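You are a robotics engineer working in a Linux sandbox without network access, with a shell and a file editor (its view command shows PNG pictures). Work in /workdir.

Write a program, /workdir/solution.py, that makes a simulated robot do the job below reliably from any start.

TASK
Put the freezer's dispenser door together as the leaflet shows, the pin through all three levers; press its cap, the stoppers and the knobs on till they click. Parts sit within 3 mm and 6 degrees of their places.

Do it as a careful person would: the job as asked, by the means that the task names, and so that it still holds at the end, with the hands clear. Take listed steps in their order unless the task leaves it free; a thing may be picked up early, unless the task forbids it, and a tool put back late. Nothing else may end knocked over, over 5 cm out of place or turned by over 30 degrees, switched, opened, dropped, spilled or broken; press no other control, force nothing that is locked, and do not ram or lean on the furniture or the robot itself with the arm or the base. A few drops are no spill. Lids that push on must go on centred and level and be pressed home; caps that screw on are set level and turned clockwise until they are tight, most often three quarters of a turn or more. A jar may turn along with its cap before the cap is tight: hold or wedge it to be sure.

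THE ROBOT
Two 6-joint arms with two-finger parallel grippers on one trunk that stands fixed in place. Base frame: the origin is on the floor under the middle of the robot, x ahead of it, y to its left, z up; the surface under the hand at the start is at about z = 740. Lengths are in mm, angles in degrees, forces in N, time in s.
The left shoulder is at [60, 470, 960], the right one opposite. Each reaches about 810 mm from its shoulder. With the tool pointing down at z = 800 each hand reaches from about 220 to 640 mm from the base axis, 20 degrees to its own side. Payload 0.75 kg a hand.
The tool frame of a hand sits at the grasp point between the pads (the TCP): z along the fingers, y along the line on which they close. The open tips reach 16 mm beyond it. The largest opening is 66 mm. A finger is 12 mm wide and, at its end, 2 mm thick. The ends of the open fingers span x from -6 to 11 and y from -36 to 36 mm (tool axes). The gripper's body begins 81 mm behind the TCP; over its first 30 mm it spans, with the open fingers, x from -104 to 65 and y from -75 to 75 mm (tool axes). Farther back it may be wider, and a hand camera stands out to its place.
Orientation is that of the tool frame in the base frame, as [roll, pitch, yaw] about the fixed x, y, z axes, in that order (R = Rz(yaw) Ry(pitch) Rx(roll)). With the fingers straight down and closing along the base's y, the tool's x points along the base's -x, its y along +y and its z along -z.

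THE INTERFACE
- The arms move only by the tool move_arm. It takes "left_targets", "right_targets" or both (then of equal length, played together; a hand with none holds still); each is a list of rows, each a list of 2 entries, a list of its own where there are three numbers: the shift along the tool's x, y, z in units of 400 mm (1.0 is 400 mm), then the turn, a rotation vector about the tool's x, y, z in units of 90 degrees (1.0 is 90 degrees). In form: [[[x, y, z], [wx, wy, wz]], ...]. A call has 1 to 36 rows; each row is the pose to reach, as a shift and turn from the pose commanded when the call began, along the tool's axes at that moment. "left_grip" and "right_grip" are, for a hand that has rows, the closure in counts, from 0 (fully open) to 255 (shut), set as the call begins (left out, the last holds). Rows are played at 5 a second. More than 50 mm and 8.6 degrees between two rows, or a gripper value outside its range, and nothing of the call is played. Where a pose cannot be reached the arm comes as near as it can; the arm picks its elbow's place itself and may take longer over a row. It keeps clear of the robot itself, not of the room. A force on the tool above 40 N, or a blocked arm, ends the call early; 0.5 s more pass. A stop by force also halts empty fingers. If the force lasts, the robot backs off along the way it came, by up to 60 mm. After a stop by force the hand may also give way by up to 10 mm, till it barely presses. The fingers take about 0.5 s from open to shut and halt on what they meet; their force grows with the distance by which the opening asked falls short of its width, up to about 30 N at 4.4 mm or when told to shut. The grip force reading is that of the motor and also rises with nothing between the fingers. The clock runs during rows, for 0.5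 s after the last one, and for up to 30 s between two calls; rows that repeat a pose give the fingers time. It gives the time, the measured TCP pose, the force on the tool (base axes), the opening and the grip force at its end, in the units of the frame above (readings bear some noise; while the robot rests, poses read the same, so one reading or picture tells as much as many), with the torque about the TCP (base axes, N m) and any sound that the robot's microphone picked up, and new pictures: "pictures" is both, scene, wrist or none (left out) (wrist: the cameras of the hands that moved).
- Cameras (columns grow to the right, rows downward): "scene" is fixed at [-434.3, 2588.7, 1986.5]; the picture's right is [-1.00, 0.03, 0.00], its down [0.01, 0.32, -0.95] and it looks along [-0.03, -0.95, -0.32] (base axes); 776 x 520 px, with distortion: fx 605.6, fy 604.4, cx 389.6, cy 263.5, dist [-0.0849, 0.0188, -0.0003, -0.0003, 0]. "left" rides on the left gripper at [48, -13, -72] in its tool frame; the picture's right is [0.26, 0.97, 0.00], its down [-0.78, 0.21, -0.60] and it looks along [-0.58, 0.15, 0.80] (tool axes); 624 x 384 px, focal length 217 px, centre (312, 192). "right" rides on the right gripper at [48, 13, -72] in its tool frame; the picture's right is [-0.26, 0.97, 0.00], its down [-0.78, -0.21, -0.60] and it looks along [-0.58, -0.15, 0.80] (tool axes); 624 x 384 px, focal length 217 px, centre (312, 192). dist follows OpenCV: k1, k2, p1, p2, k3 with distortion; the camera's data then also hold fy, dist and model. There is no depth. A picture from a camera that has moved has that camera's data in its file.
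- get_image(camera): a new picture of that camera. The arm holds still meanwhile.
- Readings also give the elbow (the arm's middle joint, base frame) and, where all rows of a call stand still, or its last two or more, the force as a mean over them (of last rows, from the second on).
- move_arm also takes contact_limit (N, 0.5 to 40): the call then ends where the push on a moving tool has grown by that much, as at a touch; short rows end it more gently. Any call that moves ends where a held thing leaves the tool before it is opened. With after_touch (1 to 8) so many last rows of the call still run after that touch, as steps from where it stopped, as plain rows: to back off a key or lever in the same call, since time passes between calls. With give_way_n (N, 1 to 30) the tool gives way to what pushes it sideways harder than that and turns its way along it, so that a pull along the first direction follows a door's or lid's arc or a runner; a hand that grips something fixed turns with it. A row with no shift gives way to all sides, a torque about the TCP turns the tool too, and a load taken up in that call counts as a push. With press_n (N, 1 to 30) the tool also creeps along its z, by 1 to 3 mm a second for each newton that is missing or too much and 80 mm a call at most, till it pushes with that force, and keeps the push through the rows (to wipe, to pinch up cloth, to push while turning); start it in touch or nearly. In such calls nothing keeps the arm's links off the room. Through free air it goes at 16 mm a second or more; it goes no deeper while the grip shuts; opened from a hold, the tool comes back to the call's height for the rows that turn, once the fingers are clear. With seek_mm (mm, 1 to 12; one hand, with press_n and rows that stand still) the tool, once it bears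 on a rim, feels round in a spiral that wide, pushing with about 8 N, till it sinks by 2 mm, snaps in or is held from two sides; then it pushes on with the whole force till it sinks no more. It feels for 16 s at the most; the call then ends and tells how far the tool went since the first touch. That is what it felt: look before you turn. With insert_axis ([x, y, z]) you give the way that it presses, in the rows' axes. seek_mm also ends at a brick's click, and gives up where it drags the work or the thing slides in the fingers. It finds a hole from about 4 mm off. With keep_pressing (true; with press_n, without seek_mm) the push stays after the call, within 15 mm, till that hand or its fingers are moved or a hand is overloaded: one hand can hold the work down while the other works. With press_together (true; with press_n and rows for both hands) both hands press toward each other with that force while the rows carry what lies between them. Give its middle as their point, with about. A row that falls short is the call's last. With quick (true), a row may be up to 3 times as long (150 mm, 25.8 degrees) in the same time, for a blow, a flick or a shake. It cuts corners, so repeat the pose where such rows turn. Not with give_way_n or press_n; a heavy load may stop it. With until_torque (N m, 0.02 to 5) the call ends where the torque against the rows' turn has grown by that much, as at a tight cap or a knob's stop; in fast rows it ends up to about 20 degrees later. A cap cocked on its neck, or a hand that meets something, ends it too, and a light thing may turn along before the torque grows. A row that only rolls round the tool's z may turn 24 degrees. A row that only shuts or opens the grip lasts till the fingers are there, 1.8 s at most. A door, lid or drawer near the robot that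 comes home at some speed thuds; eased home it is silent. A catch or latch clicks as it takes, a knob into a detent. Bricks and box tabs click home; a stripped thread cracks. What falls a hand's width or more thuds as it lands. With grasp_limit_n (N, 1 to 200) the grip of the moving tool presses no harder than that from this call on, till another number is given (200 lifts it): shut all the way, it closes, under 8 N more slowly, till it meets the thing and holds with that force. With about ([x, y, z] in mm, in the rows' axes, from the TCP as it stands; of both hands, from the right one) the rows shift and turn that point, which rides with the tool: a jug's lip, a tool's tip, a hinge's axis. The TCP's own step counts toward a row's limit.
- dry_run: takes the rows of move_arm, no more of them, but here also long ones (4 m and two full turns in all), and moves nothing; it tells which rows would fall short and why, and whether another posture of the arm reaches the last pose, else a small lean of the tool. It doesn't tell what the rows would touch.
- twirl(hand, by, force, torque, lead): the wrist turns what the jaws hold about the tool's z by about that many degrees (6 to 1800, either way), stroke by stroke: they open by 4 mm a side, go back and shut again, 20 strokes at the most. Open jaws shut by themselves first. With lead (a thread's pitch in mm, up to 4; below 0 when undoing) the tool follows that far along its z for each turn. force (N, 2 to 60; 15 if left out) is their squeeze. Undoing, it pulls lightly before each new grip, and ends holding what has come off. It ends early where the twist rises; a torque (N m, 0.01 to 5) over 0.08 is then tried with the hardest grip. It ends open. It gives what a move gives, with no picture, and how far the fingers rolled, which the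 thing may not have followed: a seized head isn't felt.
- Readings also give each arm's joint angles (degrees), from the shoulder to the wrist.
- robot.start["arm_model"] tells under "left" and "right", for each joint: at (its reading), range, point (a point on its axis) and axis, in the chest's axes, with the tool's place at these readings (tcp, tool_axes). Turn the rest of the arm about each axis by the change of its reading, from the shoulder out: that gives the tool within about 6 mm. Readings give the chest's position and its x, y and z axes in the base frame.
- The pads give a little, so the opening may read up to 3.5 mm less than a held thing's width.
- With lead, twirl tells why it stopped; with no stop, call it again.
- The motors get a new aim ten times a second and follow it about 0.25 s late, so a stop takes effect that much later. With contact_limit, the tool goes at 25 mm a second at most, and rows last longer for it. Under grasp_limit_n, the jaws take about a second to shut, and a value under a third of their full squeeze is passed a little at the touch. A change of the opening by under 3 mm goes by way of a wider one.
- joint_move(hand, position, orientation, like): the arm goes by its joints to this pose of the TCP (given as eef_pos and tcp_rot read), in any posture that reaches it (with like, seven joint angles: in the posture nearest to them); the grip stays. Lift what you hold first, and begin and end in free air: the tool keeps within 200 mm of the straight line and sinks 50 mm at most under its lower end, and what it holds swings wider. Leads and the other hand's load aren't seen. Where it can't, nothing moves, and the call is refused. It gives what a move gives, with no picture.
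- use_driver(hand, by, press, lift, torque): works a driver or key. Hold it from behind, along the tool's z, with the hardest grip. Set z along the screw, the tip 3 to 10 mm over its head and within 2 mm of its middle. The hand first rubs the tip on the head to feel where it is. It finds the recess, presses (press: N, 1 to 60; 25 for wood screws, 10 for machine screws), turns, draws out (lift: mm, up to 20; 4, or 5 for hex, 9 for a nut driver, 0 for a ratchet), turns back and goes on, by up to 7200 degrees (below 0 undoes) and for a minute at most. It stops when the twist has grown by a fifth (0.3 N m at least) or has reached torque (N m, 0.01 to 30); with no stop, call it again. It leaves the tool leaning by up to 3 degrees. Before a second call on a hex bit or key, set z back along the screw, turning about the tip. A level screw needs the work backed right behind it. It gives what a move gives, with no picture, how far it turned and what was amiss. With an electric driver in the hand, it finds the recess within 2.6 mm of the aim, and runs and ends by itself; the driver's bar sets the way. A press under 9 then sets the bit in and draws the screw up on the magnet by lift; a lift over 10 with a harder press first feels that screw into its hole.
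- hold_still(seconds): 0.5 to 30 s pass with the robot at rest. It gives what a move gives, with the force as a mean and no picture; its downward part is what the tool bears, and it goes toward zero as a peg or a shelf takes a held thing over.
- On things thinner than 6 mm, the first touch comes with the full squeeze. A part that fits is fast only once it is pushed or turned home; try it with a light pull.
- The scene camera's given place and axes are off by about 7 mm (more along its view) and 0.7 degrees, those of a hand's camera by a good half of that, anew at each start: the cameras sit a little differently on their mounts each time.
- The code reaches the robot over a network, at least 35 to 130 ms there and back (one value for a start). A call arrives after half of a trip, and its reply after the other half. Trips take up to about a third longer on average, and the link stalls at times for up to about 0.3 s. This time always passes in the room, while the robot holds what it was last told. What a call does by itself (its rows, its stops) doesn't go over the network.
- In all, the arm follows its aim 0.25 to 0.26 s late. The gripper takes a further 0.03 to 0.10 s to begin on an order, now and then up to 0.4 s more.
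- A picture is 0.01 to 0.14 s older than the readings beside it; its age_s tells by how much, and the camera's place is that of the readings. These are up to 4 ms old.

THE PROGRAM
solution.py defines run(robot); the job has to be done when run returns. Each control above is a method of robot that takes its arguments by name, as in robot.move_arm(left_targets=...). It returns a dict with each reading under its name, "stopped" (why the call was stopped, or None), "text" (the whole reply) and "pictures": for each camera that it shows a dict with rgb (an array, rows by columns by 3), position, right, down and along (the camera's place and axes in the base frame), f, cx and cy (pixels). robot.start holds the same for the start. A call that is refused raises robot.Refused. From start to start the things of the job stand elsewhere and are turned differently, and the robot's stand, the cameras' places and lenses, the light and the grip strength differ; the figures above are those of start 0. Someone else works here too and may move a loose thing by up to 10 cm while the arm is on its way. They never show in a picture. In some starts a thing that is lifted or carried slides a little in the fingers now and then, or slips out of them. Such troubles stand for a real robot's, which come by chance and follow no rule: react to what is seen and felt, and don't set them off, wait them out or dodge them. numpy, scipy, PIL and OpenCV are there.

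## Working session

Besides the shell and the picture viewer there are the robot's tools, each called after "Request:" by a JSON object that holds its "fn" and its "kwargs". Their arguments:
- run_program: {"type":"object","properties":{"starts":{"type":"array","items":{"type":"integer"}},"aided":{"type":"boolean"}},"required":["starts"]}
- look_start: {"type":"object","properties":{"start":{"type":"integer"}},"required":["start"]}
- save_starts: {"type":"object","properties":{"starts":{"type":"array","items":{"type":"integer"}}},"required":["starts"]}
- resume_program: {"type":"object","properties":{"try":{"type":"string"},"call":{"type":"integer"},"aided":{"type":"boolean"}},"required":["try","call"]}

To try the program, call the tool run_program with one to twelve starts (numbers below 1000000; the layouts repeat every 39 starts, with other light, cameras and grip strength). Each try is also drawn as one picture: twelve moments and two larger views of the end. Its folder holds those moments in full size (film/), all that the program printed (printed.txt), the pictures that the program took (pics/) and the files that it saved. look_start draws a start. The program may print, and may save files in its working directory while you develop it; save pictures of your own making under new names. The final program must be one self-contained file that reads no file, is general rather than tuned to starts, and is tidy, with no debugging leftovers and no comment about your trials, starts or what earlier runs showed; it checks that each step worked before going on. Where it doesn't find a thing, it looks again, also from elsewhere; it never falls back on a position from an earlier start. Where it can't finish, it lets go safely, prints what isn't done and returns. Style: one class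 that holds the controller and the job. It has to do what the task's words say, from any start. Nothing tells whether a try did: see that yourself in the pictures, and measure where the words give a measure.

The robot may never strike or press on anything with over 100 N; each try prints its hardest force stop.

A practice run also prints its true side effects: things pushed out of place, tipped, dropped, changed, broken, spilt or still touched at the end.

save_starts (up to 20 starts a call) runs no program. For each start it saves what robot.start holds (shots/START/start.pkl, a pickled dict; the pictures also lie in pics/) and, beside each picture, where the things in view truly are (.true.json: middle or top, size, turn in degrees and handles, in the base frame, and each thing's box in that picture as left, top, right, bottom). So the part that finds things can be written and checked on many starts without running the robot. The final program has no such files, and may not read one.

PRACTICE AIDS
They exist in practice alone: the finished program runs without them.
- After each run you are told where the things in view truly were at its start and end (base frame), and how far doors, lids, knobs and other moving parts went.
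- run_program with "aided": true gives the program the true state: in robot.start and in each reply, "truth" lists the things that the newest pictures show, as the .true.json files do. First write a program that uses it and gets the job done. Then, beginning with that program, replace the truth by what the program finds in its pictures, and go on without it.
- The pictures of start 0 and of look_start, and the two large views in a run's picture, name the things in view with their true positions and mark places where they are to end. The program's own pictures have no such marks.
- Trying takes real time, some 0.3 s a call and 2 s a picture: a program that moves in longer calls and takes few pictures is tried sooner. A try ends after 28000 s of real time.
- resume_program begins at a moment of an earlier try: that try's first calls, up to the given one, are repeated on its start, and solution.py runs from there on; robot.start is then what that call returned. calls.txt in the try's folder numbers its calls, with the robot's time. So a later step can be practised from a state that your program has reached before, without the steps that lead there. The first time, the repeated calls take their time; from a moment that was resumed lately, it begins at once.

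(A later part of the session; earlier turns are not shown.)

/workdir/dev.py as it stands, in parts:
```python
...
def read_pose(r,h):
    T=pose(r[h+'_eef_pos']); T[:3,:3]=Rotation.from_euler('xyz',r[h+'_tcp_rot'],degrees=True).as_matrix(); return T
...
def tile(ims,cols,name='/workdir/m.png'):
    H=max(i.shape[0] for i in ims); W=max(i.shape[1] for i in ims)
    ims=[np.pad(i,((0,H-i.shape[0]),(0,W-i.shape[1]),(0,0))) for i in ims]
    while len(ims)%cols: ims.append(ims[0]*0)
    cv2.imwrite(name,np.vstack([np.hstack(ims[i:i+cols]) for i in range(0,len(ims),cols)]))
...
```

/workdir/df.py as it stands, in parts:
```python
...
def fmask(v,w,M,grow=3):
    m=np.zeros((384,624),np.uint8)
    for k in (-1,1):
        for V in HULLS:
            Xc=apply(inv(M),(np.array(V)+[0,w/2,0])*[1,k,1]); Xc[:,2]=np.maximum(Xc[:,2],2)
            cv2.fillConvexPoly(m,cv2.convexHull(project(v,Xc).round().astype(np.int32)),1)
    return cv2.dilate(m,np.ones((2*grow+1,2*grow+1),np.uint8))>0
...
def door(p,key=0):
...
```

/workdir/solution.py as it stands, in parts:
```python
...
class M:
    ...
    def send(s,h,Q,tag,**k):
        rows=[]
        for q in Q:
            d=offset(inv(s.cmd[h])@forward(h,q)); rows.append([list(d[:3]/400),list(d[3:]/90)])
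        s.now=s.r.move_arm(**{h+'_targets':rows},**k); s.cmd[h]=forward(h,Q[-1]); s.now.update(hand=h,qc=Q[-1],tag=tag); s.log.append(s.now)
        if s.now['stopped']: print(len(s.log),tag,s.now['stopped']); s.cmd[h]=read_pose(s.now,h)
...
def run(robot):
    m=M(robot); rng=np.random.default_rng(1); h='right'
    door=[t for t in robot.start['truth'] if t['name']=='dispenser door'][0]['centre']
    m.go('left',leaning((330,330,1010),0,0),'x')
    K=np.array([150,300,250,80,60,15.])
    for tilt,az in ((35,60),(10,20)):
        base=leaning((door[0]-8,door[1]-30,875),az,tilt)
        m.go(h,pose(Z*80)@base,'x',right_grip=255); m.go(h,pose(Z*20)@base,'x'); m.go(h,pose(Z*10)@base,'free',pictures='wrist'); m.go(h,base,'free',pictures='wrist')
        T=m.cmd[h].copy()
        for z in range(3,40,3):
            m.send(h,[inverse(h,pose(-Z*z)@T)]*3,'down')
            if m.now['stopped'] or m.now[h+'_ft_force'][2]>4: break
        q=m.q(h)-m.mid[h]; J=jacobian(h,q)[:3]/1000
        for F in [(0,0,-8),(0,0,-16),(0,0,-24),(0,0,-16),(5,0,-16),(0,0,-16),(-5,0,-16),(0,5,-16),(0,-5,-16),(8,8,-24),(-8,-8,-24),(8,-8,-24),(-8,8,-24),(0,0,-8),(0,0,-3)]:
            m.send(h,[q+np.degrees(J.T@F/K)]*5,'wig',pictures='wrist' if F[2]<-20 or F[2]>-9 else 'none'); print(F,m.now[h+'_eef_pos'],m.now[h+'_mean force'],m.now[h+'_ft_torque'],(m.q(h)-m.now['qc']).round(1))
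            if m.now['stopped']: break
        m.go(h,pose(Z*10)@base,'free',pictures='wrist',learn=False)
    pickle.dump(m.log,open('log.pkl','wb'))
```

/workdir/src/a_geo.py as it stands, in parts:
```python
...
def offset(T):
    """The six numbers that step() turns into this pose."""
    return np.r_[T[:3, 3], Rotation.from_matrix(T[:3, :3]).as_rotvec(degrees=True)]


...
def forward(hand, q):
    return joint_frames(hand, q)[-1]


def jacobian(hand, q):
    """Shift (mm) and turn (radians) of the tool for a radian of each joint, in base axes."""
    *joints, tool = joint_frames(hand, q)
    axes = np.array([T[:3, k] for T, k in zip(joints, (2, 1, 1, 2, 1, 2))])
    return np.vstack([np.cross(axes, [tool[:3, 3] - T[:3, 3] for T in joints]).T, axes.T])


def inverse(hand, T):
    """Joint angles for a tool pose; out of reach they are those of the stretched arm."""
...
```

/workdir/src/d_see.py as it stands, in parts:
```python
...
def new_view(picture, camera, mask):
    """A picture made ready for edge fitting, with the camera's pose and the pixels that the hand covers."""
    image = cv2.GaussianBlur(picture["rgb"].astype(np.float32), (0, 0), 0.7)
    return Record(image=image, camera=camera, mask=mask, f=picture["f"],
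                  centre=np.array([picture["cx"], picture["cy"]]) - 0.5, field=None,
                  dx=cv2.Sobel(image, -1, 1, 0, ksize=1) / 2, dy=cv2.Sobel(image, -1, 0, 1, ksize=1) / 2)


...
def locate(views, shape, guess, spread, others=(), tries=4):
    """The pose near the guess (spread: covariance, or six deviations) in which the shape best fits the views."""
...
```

Request:
{"fn": "run_program", "kwargs": {"starts": [0,6], "aided": true}}

```text
start 0: the program crashed; ended at 37 s after 23 calls; force stops 0; side effects: fd door is still touched; picture: runs/011_start0/film.png
truly, at the start (base frame, mm): draw valve middle [541.0, 178.0, 784.0], turned 156.0 degrees; draw lever middle [661.0, 234.0, 785.0], turned -46.0 degrees; twist valve middle [565.0, 367.0, 784.0], turned -74.0 degrees; draw lever middle [461.0, 257.0, 785.0], turned -121.0 degrees; draw valve middle [522.0, 282.0, 784.0], turned 99.0 degrees; draw lever middle [313.0, 282.0, 785.0], turned -40.0 degrees; pivot pin middle [345.0, -226.0, 762.0], turned 0.0 degrees; lever knob middle [621.0, -230.0, 761.0], turned 145.0 degrees; lever knob middle [428.0, -201.0, 761.0], turned 148.0 degrees; lever knob middle [587.0, -360.0, 761.0], turned -145.0 degrees; prime stopper middle [594.0, 123.0, 764.0], turned 110.0 degrees; prime stopper middle [606.0, -309.0, 764.0], turned 151.0 degrees; pin cap middle [447.0, 406.0, 752.0], turned -20.0 degrees; dispenser door middle [469.0, 0.0, 809.0], turned -90.0 degrees
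truly, at the end (base frame, mm): draw valve middle [541.0, 178.0, 784.0], turned 156.0 degrees; draw lever middle [661.0, 234.0, 785.0], turned -46.0 degrees; twist valve middle [565.0, 367.0, 784.0], turned -74.0 degrees; draw lever middle [461.0, 257.0, 785.0], turned -121.0 degrees; draw valve middle [522.0, 282.0, 784.0], turned 99.0 degrees; draw lever middle [313.0, 282.0, 785.0], turned -40.0 degrees; pivot pin middle [345.0, -226.0, 762.0], turned 0.0 degrees; lever knob middle [621.0, -230.0, 761.0], turned 145.0 degrees; lever knob middle [428.0, -201.0, 761.0], turned 148.0 degrees; prime stopper middle [594.0, 123.0, 764.0], turned 110.0 degrees; pin cap middle [447.0, 406.0, 752.0], turned -20.0 degrees; dispenser door middle [469.0, 0.0, 809.0], turned -90.0 degrees; leaflet middle [790.0, -77.0, 873.0], turned -96.0 degrees
(0, 0, -8) [461.6, -28.8, 862.5] [2.99, 2.8, 3.91] [-0.02, 0.13, -0.02] [-0.1 -0.4 -0.5  0.7 -0.8 -0.4]
(0, 0, -16) [461.5, -30.0, 862.4] [5.39, 4.88, 9.42] [-0.07, 0.27, -0.01] [-0.1 -1.4 -1.3  0.3 -1.1  0.3]
(0, 0, -24) [461.6, -30.5, 862.2] [6.03, 6.09, 14.74] [0.01, 0.18, -0.12] [-0.2 -2.3 -2.   0.6 -1.7  0.7]
(0, 0, -16) [461.8, -30.9, 861.7] [4.09, 4.17, 10.24] [-0.07, 0.27, 0.0] [-0.2 -1.3 -1.4  0.2 -0.7  0.5]
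(5, 0, -16) [463.2, -32.4, 860.3] [0.52, 1.98, 8.35] [0.0, 0.08, -0.02] [ 0.4 -1.1 -1.1  0.6 -0.2  0.1]
(0, 0, -16) [463.1, -32.5, 860.3] [4.13, 2.8, 8.51] [0.14, -0.18, -0.1] [-0.4 -1.2 -1.3  0.5 -0.9  0.1]
(-5, 0, -16) [463.1, -32.6, 860.3] [8.51, 4.47, 8.69] [0.16, -0.16, -0.05] [-1.3 -1.2 -1.7  0.3 -1.5  0. ]
(0, 5, -16) [463.1, -32.5, 860.3] [4.8, 0.91, 7.2] [0.03, 0.04, 0.0] [-1.2 -1.1 -1.2  0.2 -0.4  0.1]
(0, -5, -16) [463.1, -32.6, 860.4] [6.31, 7.12, 9.75] [0.05, 0.07, -0.04] [ 0.3 -1.3 -1.7  0.8 -1.1  0. ]
(8, 8, -24) [463.4, -32.5, 860.2] [-0.76, -2.17, 14.96] [-0.09, 0.29, 0.05] [-0.3 -1.9 -1.3  0.4  0.   0.3]
(-8, -8, -24) [462.8, -34.1, 860.8] [13.56, 11.82, 14.68] [0.03, 0.02, -0.15] [-0.7 -2.4 -3.   0.8 -2.6  0.3]
(8, -8, -24) [463.4, -34.2, 860.7] [0.36, 5.85, 18.98] [-0.09, 0.39, 0.03] [ 1.9 -2.2 -2.   1.6 -0.5  0.2]
Traceback (most recent call last):
  File "solution.py", line 37, in run
    m.send(h,[q+np.degrees(J.T@F/K)]*5,'wig',pictures='wrist' if F[2]<-20 or F[2]>-9 else 'none'); print(F,m.now[h+'_eef_pos'],m.now[h+'_mean force'],m.now[h+'_ft_torque'],(m.q(h)-m.now['qc']).round(1))
    ~~~~~~^^^^^^^^^^^^^^^^^^^^^^^^^^^^^^^^^^^^^^^^^^^^^^^^^^^^^^^^^^^^^^^^^^^^^^^^^^^^^^^^^^^^^^^
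  File "solution.py", line 12, in send
    s.now=s.r.move_arm(**{h+'_targets':rows},**k); s.cmd[h]=forward(h,Q[-1]); s.now.update(hand=h,qc=Q[-1],tag=tag); s.log.append(s.now)
          ~~~~~~~~~~~~^^^^^^^^^^^^^^^^^^^^^^^^^^^
Refused: row 1 steps farther than a row can; nothing moved

start 6: the program crashed; ended at 36 s after 22 calls; force stops 0; side effects: fd door is still touched; picture: runs/011_start6/film.png
truly, at the start (base frame, mm): draw valve middle [612.0, 365.0, 784.0], turned 117.0 degrees; draw lever middle [495.0, 230.0, 785.0], turned 68.0 degrees; twist valve middle [358.0, 143.0, 784.0], turned 73.0 degrees; draw lever middle [387.0, 305.0, 785.0], turned -163.0 degrees; draw valve middle [386.0, -40.0, 784.0], turned 148.0 degrees; draw lever middle [623.0, 141.0, 785.0], turned 144.0 degrees; pivot pin middle [345.0, -226.0, 762.0], turned 0.0 degrees; lever knob middle [714.0, -233.0, 761.0], turned -50.0 degrees; lever knob middle [403.0, -166.0, 761.0], turned 41.0 degrees; lever knob middle [563.0, -376.0, 761.0], turned -80.0 degrees; prime stopper middle [582.0, -95.0, 764.0], turned 31.0 degrees; prime stopper middle [610.0, 48.0, 764.0], turned 96.0 degrees; pin cap middle [318.0, -81.0, 752.0], turned -33.0 degrees; dispenser door middle [469.0, 0.0, 809.0], turned -90.0 degrees
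truly, at the end (base frame, mm): draw valve middle [612.0, 365.0, 784.0], turned 117.0 degrees; draw lever middle [495.0, 230.0, 785.0], turned 68.0 degrees; twist valve middle [358.0, 143.0, 784.0], turned 73.0 degrees; draw lever middle [387.0, 305.0, 785.0], turned -163.0 degrees; draw valve middle [386.0, -40.0, 784.0], turned 148.0 degrees; draw lever middle [623.0, 141.0, 785.0], turned 144.0 degrees; pivot pin middle [345.0, -226.0, 762.0], turned 0.0 degrees; lever knob middle [714.0, -233.0, 761.0], turned -50.0 degrees; lever knob middle [403.0, -166.0, 761.0], turned 41.0 degrees; lever knob middle [563.0, -376.0, 761.0], turned -80.0 degrees; prime stopper middle [582.0, -95.0, 764.0], turned 31.0 degrees; prime stopper middle [610.0, 48.0, 764.0], turned 96.0 degrees; pin cap middle [318.0, -81.0, 752.0], turned -33.0 degrees; dispenser door middle [469.0, 0.0, 809.0], turned -90.0 degrees; leaflet middle [791.0, 44.0, 873.0], turned -96.0 degrees
(0, 0, -8) [464.3, -31.3, 867.4] [2.65, 2.65, 3.87] [-0.03, 0.02, 0.03] [-0.  -0.2 -0.8 -0.7 -0.6  0.8]
(0, 0, -16) [463.8, -32.0, 867.1] [5.42, 5.3, 8.11] [0.01, 0.09, -0.07] [-0.1 -1.1 -1.6 -0.4 -0.9  0.8]
(0, 0, -24) [463.8, -32.2, 867.0] [9.44, 9.54, 14.24] [-0.13, 0.28, 0.02] [-0.2 -2.  -2.3  0.1 -1.6  0.5]
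(0, 0, -16) [463.8, -32.3, 867.1] [7.21, 7.48, 7.97] [0.06, 0.05, -0.13] [-0.2 -1.1 -1.6  0.1 -0.8  0.3]
(5, 0, -16) [464.0, -32.6, 867.0] [2.54, 4.63, 8.18] [-0.09, 0.16, 0.03] [ 0.6 -1.1 -1.3  0.3 -0.1  0.2]
(0, 0, -16) [464.0, -32.6, 867.1] [7.76, 7.74, 9.62] [-0.18, 0.22, 0.0] [-0.2 -1.2 -1.3  0.1 -1.2  0.3]
(-5, 0, -16) [463.7, -32.9, 867.1] [10.24, 6.77, 7.9] [0.08, -0.02, -0.06] [-1.1 -1.3 -1.7 -0.3 -1.7  0.6]
(0, 5, -16) [463.7, -33.1, 867.1] [4.63, 1.6, 8.12] [0.18, -0.03, -0.01] [-1.  -1.2 -1.1 -0.4 -0.6  0.5]
(0, -5, -16) [462.9, -34.3, 867.3] [5.57, 6.44, 9.93] [0.19, -0.13, 0.01] [ 0.5 -1.5 -1.5  0.2 -0.9  0.2]
(8, 8, -24) [463.0, -34.2, 867.1] [-1.94, -2.82, 16.23] [-0.15, 0.08, 0.1] [-0.1 -2.1 -1.1 -0.5  0.2  0.6]
(-8, -8, -24) [461.4, -35.7, 866.9] [13.38, 12.02, 15.09] [0.08, 0.0, -0.1] [-0.4 -2.7 -2.6 -0.  -2.6  0.6]
(8, -8, -24) [461.8, -36.0, 866.7] [-1.31, 6.84, 15.62] [0.12, 0.02, -0.06] [ 2.2 -2.5 -1.7  1.  -0.3  0.2]
Traceback (most recent call last):
  File "solution.py", line 37, in run
    m.send(h,[q+np.degrees(J.T@F/K)]*5,'wig',pictures='wrist' if F[2]<-20 or F[2]>-9 else 'none'); print(F,m.now[h+'_eef_pos'],m.now[h+'_mean force'],m.now[h+'_ft_torque'],(m.q(h)-m.now['qc']).round(1))
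    ~~~~~~^^^^^^^^^^^^^^^^^^^^^^^^^^^^^^^^^^^^^^^^^^^^^^^^^^^^^^^^^^^^^^^^^^^^^^^^^^^^^^^^^^^^^^^
  File "solution.py", line 12, in send
    s.now=s.r.move_arm(**{h+'_targets':rows},**k); s.cmd[h]=forward(h,Q[-1]); s.now.update(hand=h,qc=Q[-1],tag=tag); s.log.append(s.now)
          ~~~~~~~~~~~~^^^^^^^^^^^^^^^^^^^^^^^^^^^
Refused: row 1 steps farther than a row can; nothing moved
```

```bash
cd /workdir && python3 - <<'E'
s=open('solution.py').read()
s=s.replace("m.send(h,[q+np.degrees(J.T@F/K)]*5,","a=m.now['qc']; b=q+np.degrees(J.T@F/K); m.send(h,[a+(b-a)*min(1,i/3) for i in range(1,8)],").replace("; print(F,m.now[h+'_eef_pos'],m.now[h+'_mean force'],m.now[h+'_ft_torque'],(m.q(h)-m.now['qc']).round(1))","; m.now['F']=F").replace("K=np.array([150,300,250,80,60,15.])","K=np.array([200,300,250,80,70,15.])")
open('solution.py','w').write(s)
E
cat > t.py <<'E'
from df import *
import glob
out=pickle.load(open('cal2.pkl','rb')); D=door(pickle.load(open('dp.pkl','rb'))); h='right'
OFF={0:np.array([-0.15,-0.04,-0.33,1.21,-0.4,4.87]),6:np.array([-0.15,0.09,-0.08,-0.28,1.06,2.03])}
for s in (0,6):
    L=pickle.load(open(sorted(glob.glob(f'runs/*_start{s}/log.pkl'))[-1],'rb')); M,W,_=out[s,h]; A=[];B=[]
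    for r in L:
        if r['hand']!=h: continue
        q=inverse(h,read_pose(r,h)); J=jacobian(h,q); J[:3]/=1000
        if r['tag']=='wig': A.append(np.radians(q-r['qc'])); B.append(J.T@np.r_[r[h+'_mean force'],0,0,0])
        if r.get('pictures'):
            T=forward(h,q+OFF[s]); v=new_view(r['pictures'][h],T@M,None); v.mask=fmask(v,0,M); f=locate([v],D,W,[2,2,2,.7,.7,.7],tries=2)
            Tt=W@inv(f.pose)@T; print(r['tag'],np.round(r[h+'_ft_force']),'true-read',Tt[:3,3]-T[:3,3],offset(Tt@inv(T))[3:],round(f.score,2),r['chest position'])
    A=np.array(A);B=np.array(B)
    print([np.polyfit(A[:,j],B[:,j],1).round(1).tolist() for j in range(5)],[round(np.corrcoef(A[:,j],B[:,j])[0,1],2) for j in range(5)])
    for r in L:
        if r['tag']=='wig' and s==6: print(r['F'],np.round(r[h+'_mean force']),end=';')
E
```

```text
(no output)
```

Request:
{"fn": "run_program", "kwargs": {"starts": [0,6], "aided": true}}

```text
start 0: the program ran to its end; ended at 99 s after 55 calls; force stops 0; side effects: none; picture: runs/012_start0/film.png
truly, at the start (base frame, mm): draw valve middle [541.0, 178.0, 784.0], turned 156.0 degrees; draw lever middle [661.0, 234.0, 785.0], turned -46.0 degrees; twist valve middle [565.0, 367.0, 784.0], turned -74.0 degrees; draw lever middle [461.0, 257.0, 785.0], turned -121.0 degrees; draw valve middle [522.0, 282.0, 784.0], turned 99.0 degrees; draw lever middle [313.0, 282.0, 785.0], turned -40.0 degrees; pivot pin middle [345.0, -226.0, 762.0], turned 0.0 degrees; lever knob middle [621.0, -230.0, 761.0], turned 145.0 degrees; lever knob middle [428.0, -201.0, 761.0], turned 148.0 degrees; lever knob middle [587.0, -360.0, 761.0], turned -145.0 degrees; prime stopper middle [594.0, 123.0, 764.0], turned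 110.0 degrees; prime stopper middle [606.0, -309.0, 764.0], turned 151.0 degrees; pin cap middle [447.0, 406.0, 752.0], turned -20.0 degrees; dispenser door middle [469.0, 0.0, 809.0], turned -90.0 degrees
truly, at the end (base frame, mm): draw valve middle [541.0, 178.0, 784.0], turned 156.0 degrees; draw lever middle [661.0, 234.0, 785.0], turned -46.0 degrees; twist valve middle [565.0, 367.0, 784.0], turned -74.0 degrees; draw lever middle [461.0, 257.0, 785.0], turned -121.0 degrees; draw valve middle [522.0, 282.0, 784.0], turned 99.0 degrees; draw lever middle [313.0, 282.0, 785.0], turned -40.0 degrees; pivot pin middle [345.0, -226.0, 762.0], turned 0.0 degrees; lever knob middle [621.0, -230.0, 761.0], turned 145.0 degrees; lever knob middle [428.0, -201.0, 761.0], turned 148.0 degrees; lever knob middle [587.0, -360.0, 761.0], turned -145.0 degrees; prime stopper middle [594.0, 123.0, 764.0], turned 110.0 degrees; prime stopper middle [606.0, -309.0, 764.0], turned 151.0 degrees; pin cap middle [447.0, 406.0, 752.0], turned -20.0 degrees; dispenser door middle [469.0, 0.0, 809.0], turned -90.0 degrees; leaflet middle [790.0, -77.0, 873.0], turned -96.0 degrees

start 6: the program ran to its end; ended at 92 s after 49 calls; force stops 0; side effects: none; picture: runs/012_start6/film.png
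truly, at the start (base frame, mm): draw valve middle [612.0, 365.0, 784.0], turned 117.0 degrees; draw lever middle [495.0, 230.0, 785.0], turned 68.0 degrees; twist valve middle [358.0, 143.0, 784.0], turned 73.0 degrees; draw lever middle [387.0, 305.0, 785.0], turned -163.0 degrees; draw valve middle [386.0, -40.0, 784.0], turned 148.0 degrees; draw lever middle [623.0, 141.0, 785.0], turned 144.0 degrees; pivot pin middle [345.0, -226.0, 762.0], turned 0.0 degrees; lever knob middle [714.0, -233.0, 761.0], turned -50.0 degrees; lever knob middle [403.0, -166.0, 761.0], turned 41.0 degrees; lever knob middle [563.0, -376.0, 761.0], turned -80.0 degrees; prime stopper middle [582.0, -95.0, 764.0], turned 31.0 degrees; prime stopper middle [610.0, 48.0, 764.0], turned 96.0 degrees; pin cap middle [318.0, -81.0, 752.0], turned -33.0 degrees; dispenser door middle [469.0, 0.0, 809.0], turned -90.0 degrees
truly, at the end (base frame, mm): draw valve middle [612.0, 365.0, 784.0], turned 117.0 degrees; draw lever middle [495.0, 230.0, 785.0], turned 68.0 degrees; twist valve middle [358.0, 143.0, 784.0], turned 73.0 degrees; draw lever middle [387.0, 305.0, 785.0], turned -163.0 degrees; draw valve middle [386.0, -40.0, 784.0], turned 148.0 degrees; draw lever middle [623.0, 141.0, 785.0], turned 144.0 degrees; pivot pin middle [345.0, -226.0, 762.0], turned 0.0 degrees; lever knob middle [714.0, -233.0, 761.0], turned -50.0 degrees; lever knob middle [403.0, -166.0, 761.0], turned 41.0 degrees; lever knob middle [563.0, -376.0, 761.0], turned -80.0 degrees; prime stopper middle [582.0, -95.0, 764.0], turned 31.0 degrees; prime stopper middle [610.0, 48.0, 764.0], turned 96.0 degrees; pin cap middle [318.0, -81.0, 752.0], turned -33.0 degrees; dispenser door middle [469.0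, 0.0, 809.0], turned -90.0 degrees; leaflet middle [791.0, 44.0, 873.0], turned -96.0 degrees
```

```bash
cd /workdir && python3 t.py
```

```text
free [-0. -0.  2.] true-read [-0.81 -1.97  0.2 ] [ 0.13 -0.01  0.03] 0.61 [0.0, -0.1, 959.9]
free [1. 1. 2.] true-read [-1.01 -2.13  0.33] [ 0.16  0.11 -0.04] 0.59 [0.0, -0.1, 959.9]
wig [4. 4. 4.] true-read [-1.1  -2.01  0.19] [0.25 0.   0.02] 0.54 [0.0, -0.0, 959.9]
wig [ 6.  5. 16.] true-read [-0.84 -1.53  0.13] [0.18 0.13 0.1 ] 0.54 [-0.1, -0.0, 959.9]
wig [-2. -3. 16.] true-read [-0.95 -1.69  0.22] [0.13 0.12 0.17] 0.55 [-0.3, -0.2, 959.9]
wig [14. 12. 16.] true-read [-0.64 -1.   -0.01] [0.15 0.16 0.12] 0.55 [0.0, 0.2, 959.9]
wig [ 2.  7. 19.] true-read [-0.84 -1.32  0.03] [0.14 0.15 0.09] 0.55 [-0.3, -0.0, 959.9]
wig [ 6. -1. 16.] true-read [-0.7  -1.13  0.2 ] [0.18 0.16 0.11] 0.55 [0.0, -0.1, 959.9]
wig [2. 0. 7.] true-read [-0.68 -1.55  0.16] [0.24 0.12 0.12] 0.55 [-0.2, -0.2, 959.9]
wig [1. 2. 0.] true-read [-0.59 -1.79  0.27] [0.15 0.14 0.07] 0.55 [0.0, -0.1, 959.9]
free [-0. -1. -3.] true-read [-0.21 -1.89  0.17] [0.21 0.16 0.03] 0.64 [0.0, -0.1, 959.9]
free [-7. -9. -0.] true-read [ 0.35 -1.02  1.85] [0.59 0.3  0.2 ] 0.59 [0.0, -0.1, 959.9]
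free [ 0. -0.  2.] true-read [-0.27 -1.7   0.32] [0.35 0.48 0.19] 0.6 [0.0, -0.1, 959.9]
wig [0. 2. 6.] true-read [-0.65 -1.5   0.27] [0.29 0.55 0.18] 0.56 [-0.1, -0.1, 959.9]
wig [-1. -2. 16.] true-read [-0.84 -1.23  0.16] [0.28 0.49 0.25] 0.55 [-0.2, -0.0, 959.9]
wig [-2. -3. 20.] true-read [-1.1  -1.54  0.34] [0.31 0.44 0.25] 0.55 [-0.4, -0.2, 959.9]
wig [ 9.  9. 18.] true-read [-1.01 -0.89  0.31] [0.28 0.57 0.2 ] 0.55 [-0.1, 0.1, 959.9]
wig [-5.  2. 18.] true-read [-1.1  -1.2   0.14] [0.25 0.48 0.25] 0.54 [-0.2, 0.1, 959.9]
wig [ 1. -8. 17.] true-read [-1.06 -1.15  0.44] [0.31 0.61 0.24] 0.54 [-0.1, -0.1, 959.9]
wig [1. 0. 7.] true-read [-0.9  -1.4   0.29] [0.27 0.42 0.17] 0.55 [-0.1, -0.1, 959.9]
wig [1. 1. 3.] true-read [-0.78 -1.5   0.3 ] [0.28 0.44 0.16] 0.55 [0.0, -0.1, 959.9]
free [-0. -0. -3.] true-read [-0.34 -1.68  0.31] [0.25 0.55 0.2 ] 0.57 [0.0, -0.1, 959.9]
[[85.1, -0.1], [211.8, -2.3], [155.0, -0.7], [39.7, -0.2], [72.7, -0.7]] [np.float64(0.99), np.float64(0.95), np.float64(0.72), np.float64(0.97), np.float64(0.91)]
free [1. 1. 2.] true-read [ 1.41  1.34 -0.23] [-0.06  0.43  0.45] 0.6 [-0.2, 0.1, 960.0]
free [ 0. -0.  2.] true-read [ 1.25  1.43 -0.25] [0.01 0.3  0.52] 0.56 [-0.2, 0.1, 960.0]
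wig [2. 2. 4.] true-read [ 1.36  1.15 -0.32] [0.04 0.23 0.5 ] 0.55 [-0.2, 0.1, 960.0]
wig [ 4.  5. 16.] true-read [ 1.6   1.66 -0.06] [0.02 0.23 0.51] 0.55 [-0.3, 0.2, 960.0]
wig [-1. -2. 16.] true-read [1.39 1.55 0.09] [0.03 0.27 0.52] 0.54 [-0.5, 0.0, 960.0]
wig [ 7.  5. 18.] true-read [ 1.82  1.77 -0.08] [0.06 0.23 0.58] 0.54 [-0.3, 0.3, 960.0]
wig [-7. -1. 19.] true-read [1.47 1.86 0.04] [0.17 0.23 0.66] 0.54 [-0.6, 0.1, 960.0]
wig [ 8.  1. 18.] true-read [ 1.73  1.47 -0.1 ] [0.1  0.25 0.59] 0.55 [-0.3, 0.1, 960.0]
wig [-2. -3.  5.] true-read [ 1.75  1.69 -0.2 ] [0.14 0.24 0.58] 0.54 [-0.3, 0.1, 960.0]
wig [-2. -2.  0.] true-read [ 1.87  1.7  -0.18] [0.16 0.27 0.53] 0.55 [-0.2, 0.1, 960.0]
free [ 0.  0. -3.] true-read [ 1.85  1.72 -0.48] [-0.1   0.45  0.54] 0.59 [-0.2, 0.1, 960.0]
free [2. 2. 2.] true-read [2.03 1.45 0.13] [0.06 0.41 0.31] 0.58 [-0.2, 0.1, 960.0]
free [1. 1. 2.] true-read [1.8  1.68 0.51] [0.05 0.41 0.37] 0.57 [-0.2, 0.1, 960.0]
wig [1. 2. 2.] true-read [2.07 1.48 0.34] [0.07 0.39 0.3 ] 0.55 [-0.1, 0.2, 960.0]
wig [ 2.  3. 15.] true-read [1.99 1.41 0.53] [0.07 0.44 0.27] 0.55 [-0.2, 0.3, 960.0]
wig [ 1.  2. 18.] true-read [1.76 1.48 0.6 ] [0.1  0.41 0.26] 0.55 [-0.5, 0.1, 960.0]
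wig [18. 21. 16.] true-read [2.25 1.71 0.38] [0.04 0.34 0.27] 0.55 [-0.1, 0.5, 960.0]
wig [ 7. 15. 18.] true-read [1.85 1.82 0.58] [0.07 0.36 0.33] 0.55 [-0.4, 0.3, 960.0]
wig [ 9.  2. 17.] true-read [2.05 1.29 0.46] [0.06 0.37 0.26] 0.55 [-0.2, 0.2, 960.0]
wig [ 9. 11.  6.] true-read [2.05 1.58 0.36] [0.08 0.42 0.28] 0.56 [-0.2, 0.2, 960.0]
wig [-1. -2.  1.] true-read [2.06 1.36 0.38] [0.1  0.42 0.34] 0.56 [-0.2, 0.1, 960.0]
free [-8. -8.  0.] true-read [2.17 1.55 0.15] [0.1  0.46 0.31] 0.59 [-0.2, 0.1, 960.0]
[[82.3, 0.1], [228.1, -2.5], [165.6, -0.0], [39.9, 0.2], [80.3, -1.1]] [np.float64(0.99), np.float64(0.92), np.float64(0.79), np.float64(0.83), np.float64(0.84)]
(0, 0, -8) [1. 1. 4.];(0, 0, -16) [4. 5. 8.];(0, 0, -24) [ 4.  5. 15.];(0, 0, -16) [ 7.  7. 10.];(5, 0, -16) [1. 3. 9.];(0, 0, -16) [ 2.  3. 10.];(-5, 0, -16) [ 7.  5. 11.];(0, 5, -16) [ 1. -1.  8.];(0, -5, -16) [ 5.  7. 11.];(8, 8, -24) [-1. -2. 16.];(-8, -8, -24) [ 6.  6. 18.];(8, -8, -24) [-6. -0. 19.];(-8, 8, -24) [ 8.  1. 17.];(0, 0, -8) [-2. -3.  6.];(0, 0, -3) [-2. -3.  0.];(0, 0, -8) [4. 4. 3.];(0, 0, -16) [ 9. 10. 11.];(0, 0, -24) [ 3.  3. 15.];(0, 0, -16) [10. 11. 11.];(5, 0, -16) [ 3.  5. 10.];(0, 0, -16) [2. 2. 9.];(-5, 0, -16) [10.  9.  9.];(0, 5, -16) [ 4.  3. 12.];(0, -5, -16) [5. 8. 9.];(8, 8, -24) [ 0.  1. 18.];(-8, -8, -24) [17. 20. 17.];(8, -8, -24) [ 3. 11. 17.];(-8, 8, -24) [ 9.  2. 17.];(0, 0, -8) [ 9. 10.  6.];(0, 0, -3) [-1. -1.  1.];
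```

```bash
cd /workdir
cat > t.py <<'E'
from dev import *
L=pickle.load(open('runs/005_start0/log.pkl','rb'))
def up(i,b,sc):
    r=L[i]; im=r['pictures'][r['hand']]['rgb'][::-1,::-1,::-1][b[1]:b[3],b[0]:b[2]]
    return cv2.resize(im,None,fx=sc,fy=sc,interpolation=cv2.INTER_CUBIC)
tile([up(i,(0,0,624,384),1.3) for i in (24,26,27,2,3,9)],2)
A=pickle.load(open('allp.pkl','rb')); print([t for t in A[2] if t['name']=='leaflet'],{t['name'] for v in A.values() for t in v})
E
python3 t.py
```

```text
[] {'draw valve', 'prime stopper', 'twist valve', 'lever knob', 'leaflet', 'pin cap', 'pivot pin', 'dispenser door', 'draw lever'}
```

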